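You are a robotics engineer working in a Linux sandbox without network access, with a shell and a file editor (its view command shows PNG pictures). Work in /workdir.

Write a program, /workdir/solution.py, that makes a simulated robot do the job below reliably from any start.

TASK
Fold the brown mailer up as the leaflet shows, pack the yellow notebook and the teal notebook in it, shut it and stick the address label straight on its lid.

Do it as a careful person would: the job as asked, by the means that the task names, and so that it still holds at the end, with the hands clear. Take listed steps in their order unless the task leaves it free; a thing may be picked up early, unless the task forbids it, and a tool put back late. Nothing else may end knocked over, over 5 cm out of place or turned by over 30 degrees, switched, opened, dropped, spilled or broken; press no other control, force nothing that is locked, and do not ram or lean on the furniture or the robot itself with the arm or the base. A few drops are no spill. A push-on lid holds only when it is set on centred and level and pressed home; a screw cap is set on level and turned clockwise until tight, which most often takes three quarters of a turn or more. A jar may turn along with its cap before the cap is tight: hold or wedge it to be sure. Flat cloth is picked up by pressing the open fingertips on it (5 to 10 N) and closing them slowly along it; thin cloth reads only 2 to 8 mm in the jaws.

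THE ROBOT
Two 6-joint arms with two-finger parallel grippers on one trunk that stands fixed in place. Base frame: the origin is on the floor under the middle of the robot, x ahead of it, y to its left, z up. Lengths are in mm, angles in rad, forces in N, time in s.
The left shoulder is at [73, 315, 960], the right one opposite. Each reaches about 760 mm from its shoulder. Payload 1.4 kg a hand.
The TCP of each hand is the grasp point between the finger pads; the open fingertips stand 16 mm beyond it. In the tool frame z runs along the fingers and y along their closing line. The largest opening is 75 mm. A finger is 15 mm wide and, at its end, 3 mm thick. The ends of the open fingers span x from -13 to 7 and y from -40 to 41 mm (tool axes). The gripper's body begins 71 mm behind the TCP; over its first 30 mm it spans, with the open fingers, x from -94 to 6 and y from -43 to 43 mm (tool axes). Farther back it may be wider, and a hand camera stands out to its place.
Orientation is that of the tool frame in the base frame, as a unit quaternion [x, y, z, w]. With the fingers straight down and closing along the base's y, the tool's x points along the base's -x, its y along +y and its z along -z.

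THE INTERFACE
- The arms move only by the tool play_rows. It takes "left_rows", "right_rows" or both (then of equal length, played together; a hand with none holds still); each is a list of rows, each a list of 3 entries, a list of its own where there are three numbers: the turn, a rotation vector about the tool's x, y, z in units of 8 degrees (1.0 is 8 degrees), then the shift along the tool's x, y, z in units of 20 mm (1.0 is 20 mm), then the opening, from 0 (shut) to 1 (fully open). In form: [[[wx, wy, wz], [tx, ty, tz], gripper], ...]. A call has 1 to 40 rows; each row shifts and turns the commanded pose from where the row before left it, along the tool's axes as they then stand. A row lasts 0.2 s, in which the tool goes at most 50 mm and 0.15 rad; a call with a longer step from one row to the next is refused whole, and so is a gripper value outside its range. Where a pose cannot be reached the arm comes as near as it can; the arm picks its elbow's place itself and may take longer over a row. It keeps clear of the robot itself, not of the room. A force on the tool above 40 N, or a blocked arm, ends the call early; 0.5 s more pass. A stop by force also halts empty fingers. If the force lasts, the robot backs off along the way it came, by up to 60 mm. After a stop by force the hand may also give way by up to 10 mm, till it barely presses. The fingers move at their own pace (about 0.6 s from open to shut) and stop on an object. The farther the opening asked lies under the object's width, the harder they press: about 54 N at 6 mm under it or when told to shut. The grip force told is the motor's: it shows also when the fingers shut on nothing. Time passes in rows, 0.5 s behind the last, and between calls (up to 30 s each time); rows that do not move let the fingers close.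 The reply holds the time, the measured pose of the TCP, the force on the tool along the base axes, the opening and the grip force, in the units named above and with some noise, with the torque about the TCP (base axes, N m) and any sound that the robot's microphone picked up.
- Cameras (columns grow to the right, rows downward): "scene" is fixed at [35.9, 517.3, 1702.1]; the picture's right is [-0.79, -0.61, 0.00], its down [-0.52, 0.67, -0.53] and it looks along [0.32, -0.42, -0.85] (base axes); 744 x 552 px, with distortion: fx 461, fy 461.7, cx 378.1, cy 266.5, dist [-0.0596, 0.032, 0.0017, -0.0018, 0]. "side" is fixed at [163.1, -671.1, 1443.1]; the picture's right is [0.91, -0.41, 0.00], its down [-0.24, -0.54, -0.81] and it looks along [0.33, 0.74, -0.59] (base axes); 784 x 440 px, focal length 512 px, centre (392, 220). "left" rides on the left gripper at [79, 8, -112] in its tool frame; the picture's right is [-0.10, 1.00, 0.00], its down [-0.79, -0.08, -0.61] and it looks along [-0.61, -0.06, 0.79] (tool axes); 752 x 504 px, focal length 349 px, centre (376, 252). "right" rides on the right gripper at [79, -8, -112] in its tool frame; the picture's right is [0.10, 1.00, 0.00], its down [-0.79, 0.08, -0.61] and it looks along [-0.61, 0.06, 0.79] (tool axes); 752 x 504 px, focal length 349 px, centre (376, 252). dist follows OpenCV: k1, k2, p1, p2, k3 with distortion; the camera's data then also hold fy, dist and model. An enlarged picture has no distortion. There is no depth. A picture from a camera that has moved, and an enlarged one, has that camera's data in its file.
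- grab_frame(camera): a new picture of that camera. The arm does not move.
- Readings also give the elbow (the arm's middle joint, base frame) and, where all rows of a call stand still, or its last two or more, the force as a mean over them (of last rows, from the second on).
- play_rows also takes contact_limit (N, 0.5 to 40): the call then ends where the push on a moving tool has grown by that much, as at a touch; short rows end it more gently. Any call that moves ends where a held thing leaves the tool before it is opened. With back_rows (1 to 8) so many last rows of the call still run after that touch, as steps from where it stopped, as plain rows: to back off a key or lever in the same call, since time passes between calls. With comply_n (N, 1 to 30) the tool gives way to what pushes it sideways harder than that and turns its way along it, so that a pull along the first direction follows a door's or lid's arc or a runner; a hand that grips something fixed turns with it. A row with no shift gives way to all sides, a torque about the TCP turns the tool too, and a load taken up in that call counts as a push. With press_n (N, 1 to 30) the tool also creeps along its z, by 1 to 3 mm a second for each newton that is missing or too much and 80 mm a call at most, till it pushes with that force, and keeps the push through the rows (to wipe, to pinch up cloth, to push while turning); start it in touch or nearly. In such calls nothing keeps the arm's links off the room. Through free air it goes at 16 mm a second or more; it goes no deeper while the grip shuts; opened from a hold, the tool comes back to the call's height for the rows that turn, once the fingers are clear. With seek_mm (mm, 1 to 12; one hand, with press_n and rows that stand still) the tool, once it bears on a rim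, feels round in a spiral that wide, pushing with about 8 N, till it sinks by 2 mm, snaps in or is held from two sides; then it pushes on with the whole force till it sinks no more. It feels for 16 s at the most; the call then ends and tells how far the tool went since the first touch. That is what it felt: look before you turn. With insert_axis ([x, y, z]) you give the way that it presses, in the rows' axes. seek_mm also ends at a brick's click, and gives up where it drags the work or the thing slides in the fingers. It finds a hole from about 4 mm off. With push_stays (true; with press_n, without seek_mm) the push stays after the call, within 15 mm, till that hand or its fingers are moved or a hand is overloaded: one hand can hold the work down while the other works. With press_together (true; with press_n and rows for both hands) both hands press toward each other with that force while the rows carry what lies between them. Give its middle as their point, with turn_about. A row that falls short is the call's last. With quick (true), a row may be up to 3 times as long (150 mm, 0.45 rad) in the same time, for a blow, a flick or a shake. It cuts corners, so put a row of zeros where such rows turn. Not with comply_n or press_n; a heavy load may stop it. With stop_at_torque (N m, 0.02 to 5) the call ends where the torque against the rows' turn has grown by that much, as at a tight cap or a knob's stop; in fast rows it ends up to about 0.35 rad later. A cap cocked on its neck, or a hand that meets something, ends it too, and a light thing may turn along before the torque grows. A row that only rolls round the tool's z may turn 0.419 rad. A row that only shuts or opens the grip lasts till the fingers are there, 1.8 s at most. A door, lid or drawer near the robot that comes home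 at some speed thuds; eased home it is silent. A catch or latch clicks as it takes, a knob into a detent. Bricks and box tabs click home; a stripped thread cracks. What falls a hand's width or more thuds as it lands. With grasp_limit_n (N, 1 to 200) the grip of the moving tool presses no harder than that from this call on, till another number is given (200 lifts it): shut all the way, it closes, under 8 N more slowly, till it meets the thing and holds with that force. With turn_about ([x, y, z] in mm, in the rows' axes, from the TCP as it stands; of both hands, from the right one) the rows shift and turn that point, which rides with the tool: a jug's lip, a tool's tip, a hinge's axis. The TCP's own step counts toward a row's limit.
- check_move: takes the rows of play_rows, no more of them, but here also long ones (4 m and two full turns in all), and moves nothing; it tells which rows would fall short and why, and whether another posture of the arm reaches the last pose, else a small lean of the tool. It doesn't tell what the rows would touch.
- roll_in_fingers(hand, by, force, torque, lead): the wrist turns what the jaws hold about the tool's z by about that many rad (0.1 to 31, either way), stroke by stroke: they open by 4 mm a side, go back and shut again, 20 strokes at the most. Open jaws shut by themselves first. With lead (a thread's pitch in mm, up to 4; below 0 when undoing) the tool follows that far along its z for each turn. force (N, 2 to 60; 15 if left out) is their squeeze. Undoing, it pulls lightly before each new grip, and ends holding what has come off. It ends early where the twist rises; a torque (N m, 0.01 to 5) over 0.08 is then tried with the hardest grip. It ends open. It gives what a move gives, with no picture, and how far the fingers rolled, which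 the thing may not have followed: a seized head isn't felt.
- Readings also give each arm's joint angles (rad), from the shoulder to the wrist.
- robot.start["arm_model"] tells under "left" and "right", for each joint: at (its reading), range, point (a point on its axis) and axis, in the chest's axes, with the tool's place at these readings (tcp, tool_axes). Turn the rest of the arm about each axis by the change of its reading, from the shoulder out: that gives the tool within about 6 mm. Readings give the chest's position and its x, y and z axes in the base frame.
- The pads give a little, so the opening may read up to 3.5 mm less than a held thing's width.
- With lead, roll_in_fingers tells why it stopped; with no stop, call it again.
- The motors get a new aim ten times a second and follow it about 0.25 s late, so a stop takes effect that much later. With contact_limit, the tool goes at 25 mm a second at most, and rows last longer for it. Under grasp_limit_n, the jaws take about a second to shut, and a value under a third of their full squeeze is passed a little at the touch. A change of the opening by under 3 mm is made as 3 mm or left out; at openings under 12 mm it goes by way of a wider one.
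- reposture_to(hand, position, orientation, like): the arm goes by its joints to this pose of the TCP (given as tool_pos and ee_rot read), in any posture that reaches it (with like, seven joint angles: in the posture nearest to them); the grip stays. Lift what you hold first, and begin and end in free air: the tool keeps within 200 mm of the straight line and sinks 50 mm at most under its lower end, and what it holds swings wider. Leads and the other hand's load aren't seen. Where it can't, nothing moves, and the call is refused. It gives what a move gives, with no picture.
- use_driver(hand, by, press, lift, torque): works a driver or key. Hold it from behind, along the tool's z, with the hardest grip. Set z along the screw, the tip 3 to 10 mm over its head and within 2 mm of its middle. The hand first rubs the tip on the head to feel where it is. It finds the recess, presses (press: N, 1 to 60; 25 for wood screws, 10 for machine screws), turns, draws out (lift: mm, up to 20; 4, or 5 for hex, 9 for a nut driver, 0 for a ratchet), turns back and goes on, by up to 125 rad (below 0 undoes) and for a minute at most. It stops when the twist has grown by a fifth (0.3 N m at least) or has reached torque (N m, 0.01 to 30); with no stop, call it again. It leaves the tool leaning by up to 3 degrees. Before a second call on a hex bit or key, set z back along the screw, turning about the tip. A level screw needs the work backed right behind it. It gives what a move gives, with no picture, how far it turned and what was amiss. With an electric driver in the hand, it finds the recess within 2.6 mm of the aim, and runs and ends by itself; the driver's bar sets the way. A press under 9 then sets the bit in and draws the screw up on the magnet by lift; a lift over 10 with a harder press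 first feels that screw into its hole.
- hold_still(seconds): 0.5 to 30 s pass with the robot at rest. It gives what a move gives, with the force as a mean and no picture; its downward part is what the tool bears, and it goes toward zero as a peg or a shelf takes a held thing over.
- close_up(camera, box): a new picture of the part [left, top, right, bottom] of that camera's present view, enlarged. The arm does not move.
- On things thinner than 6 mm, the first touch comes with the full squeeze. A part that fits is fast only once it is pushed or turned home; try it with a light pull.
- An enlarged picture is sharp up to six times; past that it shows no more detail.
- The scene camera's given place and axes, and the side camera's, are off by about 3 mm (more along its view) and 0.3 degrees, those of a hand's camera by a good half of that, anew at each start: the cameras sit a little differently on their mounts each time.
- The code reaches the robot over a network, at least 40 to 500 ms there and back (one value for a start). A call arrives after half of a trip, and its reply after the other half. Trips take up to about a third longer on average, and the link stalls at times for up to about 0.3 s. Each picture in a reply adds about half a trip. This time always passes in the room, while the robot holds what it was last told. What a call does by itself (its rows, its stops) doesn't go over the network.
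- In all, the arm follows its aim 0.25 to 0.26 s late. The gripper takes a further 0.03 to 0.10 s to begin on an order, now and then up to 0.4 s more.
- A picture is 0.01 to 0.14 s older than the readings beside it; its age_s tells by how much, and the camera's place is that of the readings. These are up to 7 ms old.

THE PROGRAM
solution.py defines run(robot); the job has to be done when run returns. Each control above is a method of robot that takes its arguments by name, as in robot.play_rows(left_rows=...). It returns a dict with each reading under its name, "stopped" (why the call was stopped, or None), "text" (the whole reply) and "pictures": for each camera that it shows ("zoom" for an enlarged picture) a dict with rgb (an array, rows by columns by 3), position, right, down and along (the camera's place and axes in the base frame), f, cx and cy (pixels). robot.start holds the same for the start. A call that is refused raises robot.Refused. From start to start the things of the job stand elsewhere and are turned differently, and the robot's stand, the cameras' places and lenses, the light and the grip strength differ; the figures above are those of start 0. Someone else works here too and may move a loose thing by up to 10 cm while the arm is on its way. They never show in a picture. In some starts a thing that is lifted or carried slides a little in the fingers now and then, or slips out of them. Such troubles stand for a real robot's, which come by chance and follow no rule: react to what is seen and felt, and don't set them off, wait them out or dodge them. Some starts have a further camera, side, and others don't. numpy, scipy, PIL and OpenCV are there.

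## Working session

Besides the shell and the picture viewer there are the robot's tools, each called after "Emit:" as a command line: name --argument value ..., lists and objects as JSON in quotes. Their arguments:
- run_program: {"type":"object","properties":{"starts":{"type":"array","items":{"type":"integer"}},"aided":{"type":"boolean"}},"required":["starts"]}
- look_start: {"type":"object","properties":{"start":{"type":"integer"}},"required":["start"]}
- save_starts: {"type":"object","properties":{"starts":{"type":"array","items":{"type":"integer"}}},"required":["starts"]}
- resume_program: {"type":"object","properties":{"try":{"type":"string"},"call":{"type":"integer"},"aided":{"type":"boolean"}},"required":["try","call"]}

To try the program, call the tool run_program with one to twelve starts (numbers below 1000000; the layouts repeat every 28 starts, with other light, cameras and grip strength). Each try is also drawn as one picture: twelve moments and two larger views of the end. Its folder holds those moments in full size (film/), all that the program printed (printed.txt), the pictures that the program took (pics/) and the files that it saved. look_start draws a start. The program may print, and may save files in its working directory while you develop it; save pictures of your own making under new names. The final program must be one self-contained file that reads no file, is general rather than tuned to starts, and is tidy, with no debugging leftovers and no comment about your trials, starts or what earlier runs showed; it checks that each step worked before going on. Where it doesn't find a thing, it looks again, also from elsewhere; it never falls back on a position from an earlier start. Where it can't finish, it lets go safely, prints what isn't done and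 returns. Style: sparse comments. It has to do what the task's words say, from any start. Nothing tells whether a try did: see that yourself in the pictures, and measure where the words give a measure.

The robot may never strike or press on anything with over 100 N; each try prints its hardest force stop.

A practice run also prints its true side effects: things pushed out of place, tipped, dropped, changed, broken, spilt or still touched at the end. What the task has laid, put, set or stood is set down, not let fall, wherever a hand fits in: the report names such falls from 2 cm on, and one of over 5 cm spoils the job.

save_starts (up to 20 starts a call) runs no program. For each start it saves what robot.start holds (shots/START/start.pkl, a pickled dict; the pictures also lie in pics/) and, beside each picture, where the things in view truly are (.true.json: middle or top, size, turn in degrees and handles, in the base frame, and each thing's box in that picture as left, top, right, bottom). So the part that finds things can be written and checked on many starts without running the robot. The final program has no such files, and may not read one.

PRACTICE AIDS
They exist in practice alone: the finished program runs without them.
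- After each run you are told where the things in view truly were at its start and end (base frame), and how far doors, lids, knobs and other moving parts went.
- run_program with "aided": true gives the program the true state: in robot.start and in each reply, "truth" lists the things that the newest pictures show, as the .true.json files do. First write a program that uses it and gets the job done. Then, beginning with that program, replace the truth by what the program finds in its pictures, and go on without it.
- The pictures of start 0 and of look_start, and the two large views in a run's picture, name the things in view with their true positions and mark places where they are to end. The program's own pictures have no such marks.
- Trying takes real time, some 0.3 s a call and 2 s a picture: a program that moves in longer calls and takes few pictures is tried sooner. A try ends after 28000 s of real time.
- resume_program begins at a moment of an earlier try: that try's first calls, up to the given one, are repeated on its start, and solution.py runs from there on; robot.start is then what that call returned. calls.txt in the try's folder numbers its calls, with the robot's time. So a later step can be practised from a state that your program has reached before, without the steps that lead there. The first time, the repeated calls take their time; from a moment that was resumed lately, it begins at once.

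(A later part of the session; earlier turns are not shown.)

```bash
cd /workdir && ls && wc -l *.py
```

```text
arm.py
core.py
dev.py
draw.py
job.py
lg.py
mk.py
model.py
n.sh
off.py
old
pics
plan.py
q.py
runs
shots
show.py
sight.py
solid.py
solution.py
st.py
st_front.py
st_main.py
start0
track.py
tt.py
ut.py
v
vis.py
   194 arm.py
   108 core.py
   114 dev.py
    21 draw.py
   626 job.py
    17 lg.py
    13 mk.py
    37 model.py
    73 off.py
   174 plan.py
    13 q.py
    12 show.py
   205 sight.py
    87 solid.py
  1654 solution.py
     4 st.py
    40 st_front.py
     3 st_main.py
   303 track.py
    27 tt.py
    40 ut.py
   151 vis.py
  3916 total
```

```bash
cd /workdir && cat core.py model.py vis.py
```

```text
import copy
import re

import numpy as np
import cv2
from scipy.spatial import ConvexHull
from scipy.spatial.transform import Rotation as Rot

np.set_printoptions(precision=1, suppress=True, linewidth=200)
HANDS = ('left', 'right')
X, Y, Z = np.eye(3)
TIP = np.array([0, 0, 16.])


def unit(v):
    v = np.asarray(v, float)
    return v / np.linalg.norm(v)


def rot(v):
    return cv2.Rodrigues(np.asarray(v, float))[0]


def rotvec(R):
    return Rot.from_matrix(R).as_rotvec()


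def pose(R=None, p=None):
    T = np.eye(4)
    if R is not None:
        T[:3, :3] = R
    if p is not None:
        T[:3, 3] = p
    return T


def inv(T):
    return pose(T[:3, :3].T, -T[:3, :3].T @ T[:3, 3])


def apply(T, P):
    return np.asarray(P, float) @ T[:3, :3].T + T[:3, 3]


def hinge(point, axis, angle):
    R = rot(np.asarray(axis, float) * angle)
    return pose(R, point - R @ point)


def aim(z, x):
    """Tool orientation with the fingers along z and the camera side toward x."""
    z = unit(z)
    x = unit(x - np.dot(x, z) * z)
    return np.column_stack([x, np.cross(z, x), z])


def blend(A, B, s):
    return pose(A[:3, :3] @ rot(s * rotvec(A[:3, :3].T @ B[:3, :3])), A[:3, 3] + s * (B[:3, 3] - A[:3, 3]))


def wrap(a):
    return (a + np.pi) % (2 * np.pi) - np.pi


class Chain:
    """Kinematics of one arm; joint vectors have six entries."""
    REST = np.array([0, 0, np.pi / 2, np.pi / 2, np.pi / 2, 0])
    LO = np.array([-2.583, -1.536, 0.035, -1.536, 0.035, -2.059])
    HI = np.array([3.019, 2.059, 3.054, 1.536, 3.107, 2.059])

    def __init__(self, hand):
        s = self.s = 1 if hand == 'left' else -1
        self.base = np.array([60., 300 * s, 960])
        self.points = self.base + np.array([[0, 0, 0], [20, 0, 0], [20, 0, 264], [265, 0, 324], [265, 0, 250], [265, 0, 250.]])
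        self.axes = np.array([-s * Z, Y, Y, Y, s * X, s * Z])
        self.tool = pose(np.diag([-1., 1, -1]), self.base + [221, 0, 83.7])

    def links(self, q):
        T, out = np.eye(4), []
        for p, a, d in zip(self.points, self.axes, q - self.REST):
            T = T @ hinge(p, a, d)
            out.append(T)
        return out

    def fk(self, q):
        return self.links(q)[-1] @ self.tool

    def ik(self, T):
        x, z = T[:3, 0], T[:3, 2]
        w = T[:3, 3] - 166.3 * z - 44 * x - self.base
        az = np.arctan2(w[1], w[0])
        e, n = np.array([np.cos(az), np.sin(az), 0]), np.array([-np.sin(az), np.cos(az), 0])
        pitch = np.arctan2(-z @ e, -z[2])
        side = np.arcsin(np.clip(z @ n, -1, 1))
        r, h = w @ e + 74 * np.sin(pitch) - 20, w[2] + 74 * np.cos(pitch)
        a, b, d = 264., np.hypot(245, 60), np.hypot(r, h)
        bend = np.arccos(np.clip((d * d - a * a - b * b) / (2 * a * b), -1, 1))
        q2 = np.arctan2(r, h) - np.arctan2(b * np.sin(bend), a + b * np.cos(bend))
        q3 = bend + np.arctan2(60, 245)
        q = np.array([-self.s * az, q2, q3, wrap(pitch + np.pi - q2 - q3), np.pi / 2 + self.s * side, 0])
        R = self.fk(q)[:3, :3]
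        q[5] = -self.s * np.arctan2(x @ R[:, 1], x @ R[:, 0])
        return q, d - (a + b)

    def margin(self, T):
        """Least distance to a joint's end in rad; negative where the pose is out of reach."""
        q, over = self.ik(T)
        return min(np.min(q - self.LO), np.min(self.HI - q), -over / 100)


def _mirror(pts):
    return [(-x, y) for x, y in pts[::-1]]


def _panels():
    """name: (parent, a point of the crease, its axis, outline), in the flat blank's frame; z = 0 is mid card."""
    arc = [(82.5 - 22 + 22 * np.cos(a), 253 + 22 * np.sin(a)) for a in np.linspace(0, np.pi / 2, 5)]
    notch = [(11 * np.cos(a), -110.5 + 11 * np.sin(a)) for a in np.linspace(np.pi, 0, 7)]
    P = {'floor': (None, None, None, [(-98.2, -62.5), (98.2, -62.5), (98.2, 62.5), (-98.2, 62.5)]),
         'front': ('floor', (0, -62.5), -X, [(-95, -110.5)] + notch + [(95, -110.5), (95, -62.5), (-95, -62.5)]),
         'back': ('floor', (0, 62.5), X, [(-95, 62.5), (95, 62.5), (95, 110.5), (-95, 110.5)]),
         'lid': ('back', (0, 110.5), X, [(-87.3, 110.5), (87.3, 110.5), (87.3, 232), (-87.3, 232)]),
         'tuck': ('lid', (0, 232), X, [(-82.5, 232), (82.5, 232)] + arc + _mirror(arc))}
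    ear = [(95, 65.7), (149.5, 65.7), (153.5, 69.7), (153.5, 93), (128.5, 106.5), (95, 109)]
    side = {'fear': ('front', 95, [(x, -y) for x, y in ear[::-1]]),
            'bear': ('back', 95, ear),
            'outer': ('floor', 98.2, [(98.2, -64), (146.2, -64), (146.2, 64), (98.2, 64)]),
            'top': ('outer', 146.2, [(146.2, -60), (153, -60), (153, 60), (146.2, 60)]),
            'inner': ('top', 153, [(153, -59.7), (199.2, -57), (199.2, 57), (153, 59.7)]),
            'wing': ('lid', 87.3, [(87.3, 113), (94, 114.5), (101, 119.5), (110, 131), (119, 146.5), (126.4, 165),
                                   (126.4, 212), (87.3, 225.5)])}
    for s, tag in ((1, 'R'), (-1, 'L')):
        for name, (parent, x, pts) in side.items():
            P[name + tag] = (parent + tag if parent in side else parent, (s * x, 0), -s * Y, pts if s > 0 else _mirror(pts))
    return {k: (a, b and np.array([*b, 0.]), c, np.array([(x, y, 0.) for x, y in d])) for k, (a, b, c, d) in P.items()}


PANELS = _panels()


def panel_poses(B, angles):
    out = {}
    for name, (parent, point, axis, _) in PANELS.items():
        out[name] = B if parent is None else out[parent] @ hinge(point, axis, np.radians(angles.get(name, 0)))
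    return out


def camera_pose(pic):
    U, _, V = np.linalg.svd(np.column_stack([pic['right'], pic['down'], pic['along']]))
    return pose(U @ V, pic['position'])


class View:
    """One picture with its camera; T is the camera's pose (right, down, along)."""

    def __init__(self, pic, gain=None):
        self.rgb = np.asarray(pic['rgb'], np.float32)
        self.T = camera_pose(pic)
        self.f = np.array([pic['f'], pic.get('fy') or pic['f']])
        self.c = np.array([pic['cx'], pic['cy']]) - 0.5
        self.dist = pic.get('dist')
        self.h, self.w = self.rgb.shape[:2]
        self.gain = self.balance() if gain is None else gain
        self.rgb = self.rgb * self.gain.astype(np.float32)
        self.smooth = cv2.GaussianBlur(self.rgb, (0, 0), 0.7)
        self.warm, self.maps = self.smooth[..., 0] - self.smooth[..., 2], {}

    def balance(self):
        px = self.rgb[::4, ::4].reshape(-1, 3)
        hi, lo = px.max(1), px.min(1)
        grey = px[(hi - lo < 0.24 * hi) & (hi > 70) & (hi < 250)]
        if len(grey) < 200:
            return np.ones(3)
        grey = grey[grey[:, 1] >= np.percentile(grey[:, 1], 40)]
        return np.median(grey[:, 1:2] / grey, axis=0)

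    def hide(self, parts):
        self.hidden = self.cover(parts, 4)

    def share(self, P):
        """How many of the points are in sight, as a share."""
        uv = self.project(P)
        return np.mean(self.inside(uv, 6) & (sample(self.hidden, uv) < 0.01) & ((P - self.T[:3, 3]) @ self.T[:3, 2] > 60))

    def shows(self, colour):
        """Per pixel, from 1 where the colour shows to -1 where it doesn't; 0 behind the robot."""
        if colour not in self.maps:
            r, g, b = self.smooth.transpose(2, 0, 1)
            if colour == 'card':
                seen = 2.0 * ((r - b > 0.24 * r) & (r - b < 0.66 * r) & (g > 0.62 * r) & (g < 0.9 * r) & (r > 40)) - 1
            elif colour == 'teal':
                seen = ((np.minimum(g, 1.25 * b) - r) / (g + 15) - 0.2) / 0.1
            elif colour == 'yellow':
                seen = np.minimum((g - b) / (g + 15) - 0.46, 2 * (g / (r + 5) - 0.7)) / 0.1
            elif colour == 'white':
                seen = (b / (r + 5) - 0.76) / 0.18
            else:
                seen = (b / np.percentile(b[::4, ::4], 90) - 0.6) / 0.35
            self.maps[colour] = np.where(self.hidden > 0, 0, np.clip(seen, -1, 1)).astype(np.float32)
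        return self.maps[colour]

    def cover(self, parts, pad):
        """Where the solids show in the picture."""
        mask = np.zeros((self.h, self.w), np.uint8)
        for solid, T in parts:
            C = apply(inv(self.T) @ T, solid.points)
            C = C[C[:, 2] > 25]
            if len(C) > 2:
                cv2.fillConvexPoly(mask, cv2.convexHull(np.int32(C[:, :2] / C[:, 2:] * self.f + self.c)), 1)
        return cv2.dilate(mask, np.ones((2 * pad + 1, 2 * pad + 1))).astype(np.float32)

    def project(self, P, T=None):
        T = self.T if T is None else T
        C = (np.asarray(P, float) - T[:3, 3]) @ T[:3, :3]
        xy = C[..., :2] / np.maximum(C[..., 2:], 1)
        if self.dist is not None:
            k1, k2, p1, p2, k3 = self.dist
            x, y = xy[..., 0], xy[..., 1]
            r2 = x * x + y * y
            g = 1 + k1 * r2 + k2 * r2 ** 2 + k3 * r2 ** 3
            xy = np.stack([x * g + 2 * p1 * x * y + p2 * (r2 + 2 * x * x), y * g + p1 * (r2 + 2 * y * y) + 2 * p2 * x * y], -1)
        return xy * self.f + self.c

    def inside(self, uv, pad=0):
        return (uv[..., 0] >= pad) & (uv[..., 0] < self.w - 1 - pad) & (uv[..., 1] >= pad) & (uv[..., 1] < self.h - 1 - pad)


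def sample(image, uv, border=0):
    uv = np.clip(uv, -1e4, 1e4).astype(np.float32)
    flat = uv.reshape(-1, uv.shape[-2], 2) if uv.ndim > 2 else uv[None]
    out = cv2.remap(image.astype(np.float32), flat[..., 0], flat[..., 1], cv2.INTER_LINEAR, borderValue=(border,) * 4)
    return out.reshape(uv.shape[:-1] + image.shape[2:])


def nudge(T, d):
    """T turned by d[:3] (rad) and shifted by d[3:] (mm), both in its own axes."""
    return T @ pose(rot(d[:3]), d[3:])


def solve(residual, x, steps, prior=None, scale=1.0, rounds=3):
    """Robust Gauss-Newton; prior is (mean, sigma). Returns the estimate and its information matrix."""
    x = np.array(x, float)
    mean, sigma = prior if prior is not None else (x.copy(), np.asarray(steps) * 1e4)
    for _ in range(rounds):
        r = residual(x)
        J = np.column_stack([(residual(x + e * s) - r) / s for e, s in zip(np.eye(len(x)), steps)])
        w = 1 / (1 + (r / scale) ** 2) ** 2 / scale ** 2
        H = J.T @ (J * w[:, None]) + np.diag(1 / np.asarray(sigma) ** 2)
        x -= np.linalg.solve(H, J.T @ (w * r) + (x - mean) / np.asarray(sigma) ** 2)
    return x, H


def _cut_edges(step=4.0):
    """Points on the cut edges of each panel, with the outward direction there."""
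    out = {}
    for name, (_, _, _, poly) in PANELS.items():
        pts, nrm = [], []
        for a, b in zip(poly, np.roll(poly, -1, 0)):
            L = np.linalg.norm(b - a)
            n = np.cross((b - a) / L, Z)
            k = max(1, int(L / step))
            for p in a + (b - a) * (np.arange(k)[:, None] + 0.5) / k:
                probe = tuple((p + 0.6 * n)[:2])
                if all(cv2.pointPolygonTest(o[3][:, :2].astype(np.float32), probe, False) < 0 for o in PANELS.values()):
                    pts.append(p)
                    nrm.append(n)
        out[name] = (np.reshape(pts, (-1, 3)), np.reshape(nrm, (-1, 3)))
    return out


CUT = _cut_edges()


def _flat_outline():
    P = np.vstack([c[0] for c in CUT.values()])
    N = np.vstack([c[1] for c in CUT.values()])
    ax, ay = np.abs(P[:, 0]), np.abs(P[:, 1])
    keep = ~((ax < 150) & (ay > 61) & (ay < 67)) & ~((ax > 198) & (np.abs(ay - 33) < 14))
    return P[keep] + 1.5 * Z, N[keep]


FLAT, FLAT_OUT = _flat_outline()


def find_edges(view, signal, uv, normal, reach, least):
    """Offsets along the normals (px) of the steepest fall of signal, and whether there is one."""
    t = np.arange(-reach - 1, reach + 1.1, 0.5 if reach < 8 else 1.0)
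    line = uv[:, None] + t[None, :, None] * normal[:, None]
    v = sample(signal, line)
    fall = (v[:, :-2] - v[:, 2:]) / (t[2] - t[0])
    fall[(sample(view.hidden, line[:, 1:-1], 1) > 0.01)] = 0
    i = np.argmax(fall * (1 - 0.5 * (t[1:-1] / (reach + 1)) ** 2), 1).clip(1, fall.shape[1] - 2)
    k = np.arange(len(uv))
    a, b, c = fall[k, i - 1], fall[k, i], fall[k, i + 1]
    shift = np.clip((a - c) / np.minimum(a - 2 * b + c, -1e-6) / 2, -1, 1)
    return t[1:-1][i] + shift * (t[1] - t[0]), (b > least) & (a != 0) & (c != 0)
```

```bash
cd /workdir && cat arm.py solid.py
```

```text
class Arm(Chain):
    """An arm with a model of how its true pose differs from its readings."""
    MASS = np.array([0, 1.47, 0.98, 0.47, 0.4, 0.65])
    CENTRES = np.array([[0, 0, 0], [20, 0, 132], [142, 0, 318], [285, 0, 270], [265, 0, 240], [262, 0, 175.]])
    FLEX = np.radians([0, 0.07, 0.08, 0.38, 0.9, 0])
    PLAY = np.radians([0.135, 0.02, 0, 0, 0, 0.035])
    STIFF = np.array([80, 80, 80, 10, 10, 10.])
    DRAG = np.radians([0.17, 0.35, 0.25, 0.15, 0.2, 0.22])
    tip, strength, unsure = TIP, 0.826, True  #DEV
    SIGMA = np.r_[np.radians([1.2, 1, 1, 2.5, 2.5, 2.5, 1.2, 1.2, 0.01]), 6, 6, 4, np.radians([0.15] * 3), 2, 2, 2]

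    def __init__(self, hand, reading):
        super().__init__(hand)
        self.hand = hand
        self.errors = np.zeros(18)
        self.way = np.zeros(6)
        self.q, self.strength = None, 1.0
        self.update(reading)
        self.cmd, self.grip, self.push, self.lead = self.read.copy(), 1.0, np.zeros(3), np.zeros(6)
        self.goal, self.load, self.tip, self.unsure = None, [], TIP, False
        s = self.s
        self.mount = pose(aim([-0.6087, -0.0609 * s, 0.7911], [-0.0995 * s, 0.995, 0]), [79.1, 7.9 * s, -112.5])

    def update(self, reading):
        h = self.hand
        q = np.delete(reading[h + '_joint angles'], 2)
        self.read = self.fk(q)
        self.width, self.force = reading[h + '_gripper_width'], np.array(reading[h + '_wrist_force'])
        if self.width < 1 and reading[h + '_grasp_force'] > 30:
            self.strength = reading[h + '_grasp_force'] / 54
        if self.q is not None:
            self.way = np.clip(self.way + (q - self.q) / 0.003, -1, 1)
        self.q = q

    def sag(self, q):
        links = np.array(self.links(q))
        R, t = links[:, :3, :3], links[:, :3, 3]
        at = np.einsum('nij,nj->ni', R, self.points) + t
        centres = np.einsum('nij,nj->ni', R, self.base + self.CENTRES) + t
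        mass = np.cumsum(self.MASS[::-1])[::-1]
        moment = np.cumsum((centres * self.MASS[:, None])[::-1], 0)[::-1] - mass[:, None] * at
        return self.FLEX * 9.81e-3 * (np.cross(moment, -Z) * np.einsum('nij,nj->ni', R, self.axes)).sum(1)

    def stand(self, errors):
        return nudge(pose(None, self.base), errors[6:12]) @ pose(None, -self.base)

    def loaded(self):
        return self.q + self.sag(self.q) - self.PLAY * self.way

    def true(self, q=None, errors=None):
        """The tool's true pose for loaded joint angles (the present ones if none are given)."""
        e = self.errors if errors is None else errors
        return self.stand(e) @ self.fk((self.loaded() if q is None else q) + e[:6])

    def bent(self):
        """The tool's true pose while it bears on something."""
        return self.true(self.loaded() - self.FLEX * self.STIFF * (self.ik(self.cmd)[0] - self.q - self.DRAG * self.way))

    def camera(self, q=None, errors=None):
        return nudge(self.true(q, errors) @ self.mount, (self.errors if errors is None else errors)[12:])

    def joints_for(self, T):
        q = self.ik(inv(self.stand(self.errors)) @ T)[0] - self.errors[:6]
        return q - self.sag(q)

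    def command(self, q, push, lead):
        """The pose to command so that the joints come to q while the fingertips push with a force."""
        q = q + self.DRAG * lead
        if push.any():
            links = self.links(q)
            tip = apply(links[-1] @ self.tool, self.tip)
            torque = [np.cross(T[:3, :3] @ a, tip - apply(T, p)) @ push / 1000 for T, a, p in zip(links, self.axes, self.points)]
            q = q + (1 / self.STIFF + self.FLEX) * torque
        return self.fk(q)

    def slack(self, T):
        T = inv(self.stand(self.errors)) @ T
        q, over = self.ik(T)
        q = q - self.errors[:6]
        return min(np.min(q - self.LO), np.min(self.HI - q), q[2] - 0.55, -over / 100 + 0.5)


class Rig:
    """Moves both arms along paths of true poses."""
    clicks = 0  #DEV

    def __init__(self, robot):
        self.robot, self.reply, self.clicks = robot, robot.start, 0
        self.arms = {h: Arm(h, robot.start) for h in HANDS}

    def __getitem__(self, hand):
        return self.arms[hand]

    def send(self, aims, **options):
        """aims: per hand, one (commanded pose, opening) for each row. False if the move was stopped."""
        while all(aims.values()):
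            rows = {}
            for h, seq in aims.items():
                arm, rows[h + '_rows'] = self[h], []
                for T, g in seq[:40]:
                    D = inv(arm.cmd) @ T
                    rows[h + '_rows'].append([(rotvec(D[:3, :3]) / np.radians(8)).tolist(), (D[:3, 3] / 20).tolist(), float(g)])
                    arm.cmd, arm.grip = T, g
            idle = {h: arm.read for h, arm in self.arms.items() if h not in aims}
            self.take(self.robot.play_rows(**rows, **options))
            stop = self.reply['stopped']
            if not stop:
                aims = {h: seq[40:] for h, seq in aims.items()}
                continue
            told = {h: (arm.cmd, arm.grip) for h, arm in self.arms.items()}
            for h, arm in self.arms.items():
                arm.cmd, arm.unsure = idle.get(h, arm.read).copy(), arm.unsure or h in aims
            row = re.search(r'row (\d+)', stop)
            if row and 'left the tool' in stop and not any(arm.load for arm in self.arms.values()):
                aims = self.resumed({h: seq[min(int(row[1]), len(seq)) - 1:] for h, seq in aims.items()}, told)
                continue
            for arm in self.arms.values():
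                arm.goal, arm.push = None, np.zeros(3)
            return False
        return True

    def resumed(self, rest, told):
        """A stop sets both hands' commands to where they are; these aims lead back and go on."""
        count, steps = len(next(iter(rest.values()))), 1
        rest = {h: rest.get(h, [told[h]] * count) for h in HANDS}
        for h, arm in self.arms.items():
            D = inv(arm.cmd) @ rest[h][0][0]
            steps = max(steps, int(max(np.linalg.norm(D[:3, 3]) / 25, np.linalg.norm(rotvec(D[:3, :3])) / 0.1)) + 1)
        return {h: [(blend(self[h].cmd, seq[0][0], k / steps), seq[0][1]) for k in range(1, steps)] + seq for h, seq in rest.items()}

    def take(self, reply):
        self.reply = reply
        self.clicks += str(reply.get('heard')).count('click')
        for arm in self.arms.values():
            arm.update(reply)

    def drive(self, plans, rest=0, **options):
        """plans: per hand, one (joint angles, opening, push) for each row."""
        aims = {}
        for h, plan in plans.items():
            arm, aims[h] = self[h], []
            before = arm.q
            for q, opening, push in plan:
                arm.lead = np.clip(arm.lead + (q - before) / 0.003, -1, 1)
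                aims[h].append((arm.command(q, push, arm.lead), opening))
                before, arm.push = q, push
            aims[h] += aims[h][-1:] * rest
        return self.send(aims, **options)

    def follow(self, paths, step=12.0, turn=0.1, rest=0, **options):
        """paths: per hand, equally many stations (true pose[, opening[, push]]); the way between them is straight."""
        now = {h: (self[h].true() if self[h].goal is None else self[h].goal, self[h].grip, self[h].push) for h in paths}
        plans = {h: [] for h in paths}
        for stations in zip(*paths.values()):
            goal = {}
            for h, s in zip(paths, stations):
                s = (s if isinstance(s, tuple) else (s,)) + (None, None)
                goal[h] = tuple(old if new is None else np.asarray(new, float) for old, new in zip(now[h], s))
            n = 1
            for h in paths:
                D = inv(now[h][0]) @ goal[h][0]
                n = max(n, np.linalg.norm(D[:3, 3]) / step, np.linalg.norm(rotvec(D[:3, :3])) / turn,
                        np.linalg.norm((goal[h][2] - now[h][2]) / [1.4, 1.4, 3.5]))
            n = int(np.ceil(n - 1e-3))
            for h in paths:
                (A, ga, fa), (B, gb, fb) = now[h], goal[h]
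                plans[h] += [(self[h].joints_for(blend(A, B, s)), ga + (gb - ga) * s, fa + (fb - fa) * s) for s in np.arange(1, n + 1) / n]
            now = goal
        for h in paths:
            self[h].goal = now[h][0]
        return self.drive(plans, rest, **options)

    def go(self, hand, *stations, **options):
        return self.follow({hand: stations}, **options)

    def swing(self, goals, rest=0):
        """Through free air by the joints; goals: per hand, (true pose, opening)."""
        ends = {h: (self[h].ik(self[h].cmd)[0], self[h].joints_for(T)) for h, (T, _) in goals.items()}
        n = 1
        for h, (a, b) in ends.items():
            self[h].goal = goals[h][0]
            way = [self[h].fk(a + (b - a) * s) for s in np.linspace(0, 1, 9)]
            for A, B in zip(way, way[1:]):
                D = inv(A) @ B
                n = max(n, int(np.ceil(8 * max(np.linalg.norm(D[:3, 3]) / 34, np.linalg.norm(rotvec(D[:3, :3])) / 0.125))))
        return self.drive({h: [(a + (b - a) * k / n, goals[h][1], np.zeros(3)) for k in range(1, n + 1)] for h, (a, b) in ends.items()}, rest)

    def jaws(self, hand, opening, **options):
        return self.send({hand: [(self[hand].cmd, opening)]}, **options)

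    def wait(self, seconds):
        self.take(self.robot.hold_still(seconds=seconds))


class Solid:
    """A convex body: its faces, and points along its edges."""

    def __init__(self, corners, step=9.0):
        corners = np.asarray(corners, float)
        hull = ConvexHull(corners)
        self.corners = corners[hull.vertices]
        self.faces = np.unique(np.round(hull.equations, 4), axis=0)
        points = [self.corners]
        for i, (tri, near) in enumerate(zip(hull.simplices, hull.neighbors)):
            for k, j in enumerate(near):
                if j > i and hull.equations[i, :3] @ hull.equations[j, :3] < 0.999:
                    a, b = corners[np.delete(tri, k)]
                    points.append(np.linspace(a, b, int(np.linalg.norm(b - a) / step) + 2)[1:-1])
        self.points = np.vstack(points)
        self.centre = (corners.min(0) + corners.max(0)) / 2
        self.radius = np.linalg.norm(corners - self.centre, axis=1).max()

    def distance(self, P):
        return (P @ self.faces[:, :3].T + self.faces[:, 3]).max(-1)


def block(xs, ys, zs, step=14.0):
    return Solid([(x, y, z) for x in xs for y in ys for z in zs], step)


def drum(a, b, r):
    a, b = np.array(a, float), np.array(b, float)
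    u = unit(np.cross(b - a, [0.3, 0.5, 0.8]))
    v = np.cross(unit(b - a), u)
    return Solid([p + r * (u * np.cos(t) + v * np.sin(t)) for p in (a, b) for t in np.arange(10) * np.pi / 5], 25)


def _finger(s):
    cuts = [(16, -6, 3.0), (-12, -31, 6.5), (-45, -64, 20.5), (-56, -93, 23.5), (-70, -93, 23.5)]
    return [Solid([(x, s * y, z) for z, x0, t in pair for x in (x0, 6.5) for y in (0, t)], 5 + 3 * i)
            for i, pair in enumerate(zip(cuts, cuts[1:]))]


FINGERS = {s: _finger(s) for s in (1, -1)}
PALM = [block((-94, 6.5), (-43, 43), (-92, -64)), drum((-44, 0, -92), (-44, 0, -200), 31), block((-94, -70), (-15, 15), (-111, -92))]
CAMERA = {s: [block((70, 101), (8 * s - 13, 8 * s + 13), (-139, -106)), block((-16, 72), (8 * s - 6, 8 * s + 6), (-131, -119))] for s in (1, -1)}
WRIST = [drum((280, 0, 250), (358, 0, 250), 36), drum((265, -38, 324), (265, 38, 324), 36), block((265, 345), (-32, 32), (260, 345), 25)]
FOREARM = block((10, 250), (-32, 32), (285, 358), 25)
UPPER_ARM = [block((-15, 55), (-35, 35), (0, 264), 40), drum((20, -64, 264), (20, 64, 264), 58), drum((20, -55, 0), (20, 55, 0), 60)]


def hand_solids(arm, T, opening, q=None, whole=False):
    """The hand at true pose T, with its wrist and forearm, as (solid, pose) pairs."""
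    parts = [(f, T @ pose(None, [0, s * 37.5 * opening, 0])) for s in (1, -1) for f in FINGERS[s]]
    parts += [(p, T) for p in PALM + CAMERA[arm.s]]
    links = arm.links(arm.ik(T)[0] if q is None else q)
    at = pose(None, arm.base)
    parts += [(w, links[3] @ at) for w in WRIST] + [(FOREARM, links[2] @ at)]
    return parts + [(u, links[1] @ at) for u in UPPER_ARM if whole]


def gap(first, second, far=40.0):
    """About the least distance between two sets of (solid, pose); far if it is more than that."""
    if not first or not second:
        return far
    ca, cb = (np.array([T[:3, :3] @ s.centre + T[:3, 3] for s, T in parts]) for parts in (first, second))
    apart = np.linalg.norm(ca[:, None] - cb, axis=2) - np.add.outer([s.radius for s, _ in first], [s.radius for s, _ in second])
    for k in np.argsort(apart, axis=None):
        i, j = divmod(k, len(second))
        if apart[i, j] >= far:
            break
        (a, A), (b, B) = first[i], second[j]
        D = inv(B) @ A
        far = min(far, b.distance(apply(D, a.points)).min(), a.distance(apply(inv(D), b.points)).min())
    return far


def lowest(parts):
    return min((s.corners @ T[2, :3]).min() + T[2, 3] for s, T in parts)


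CARD = {k: Solid([p + d * Z for p in v[3] for d in (-1.5, 1.5)], 6) for k, v in PANELS.items()}


def card_solids(B, angles, skip=()):
    return [(CARD[k], T) for k, T in panel_poses(B, angles).items() if k not in skip]


STAND = [(block((-100, 160), (-420, 420), (833, 893), 30), np.eye(4))]
```

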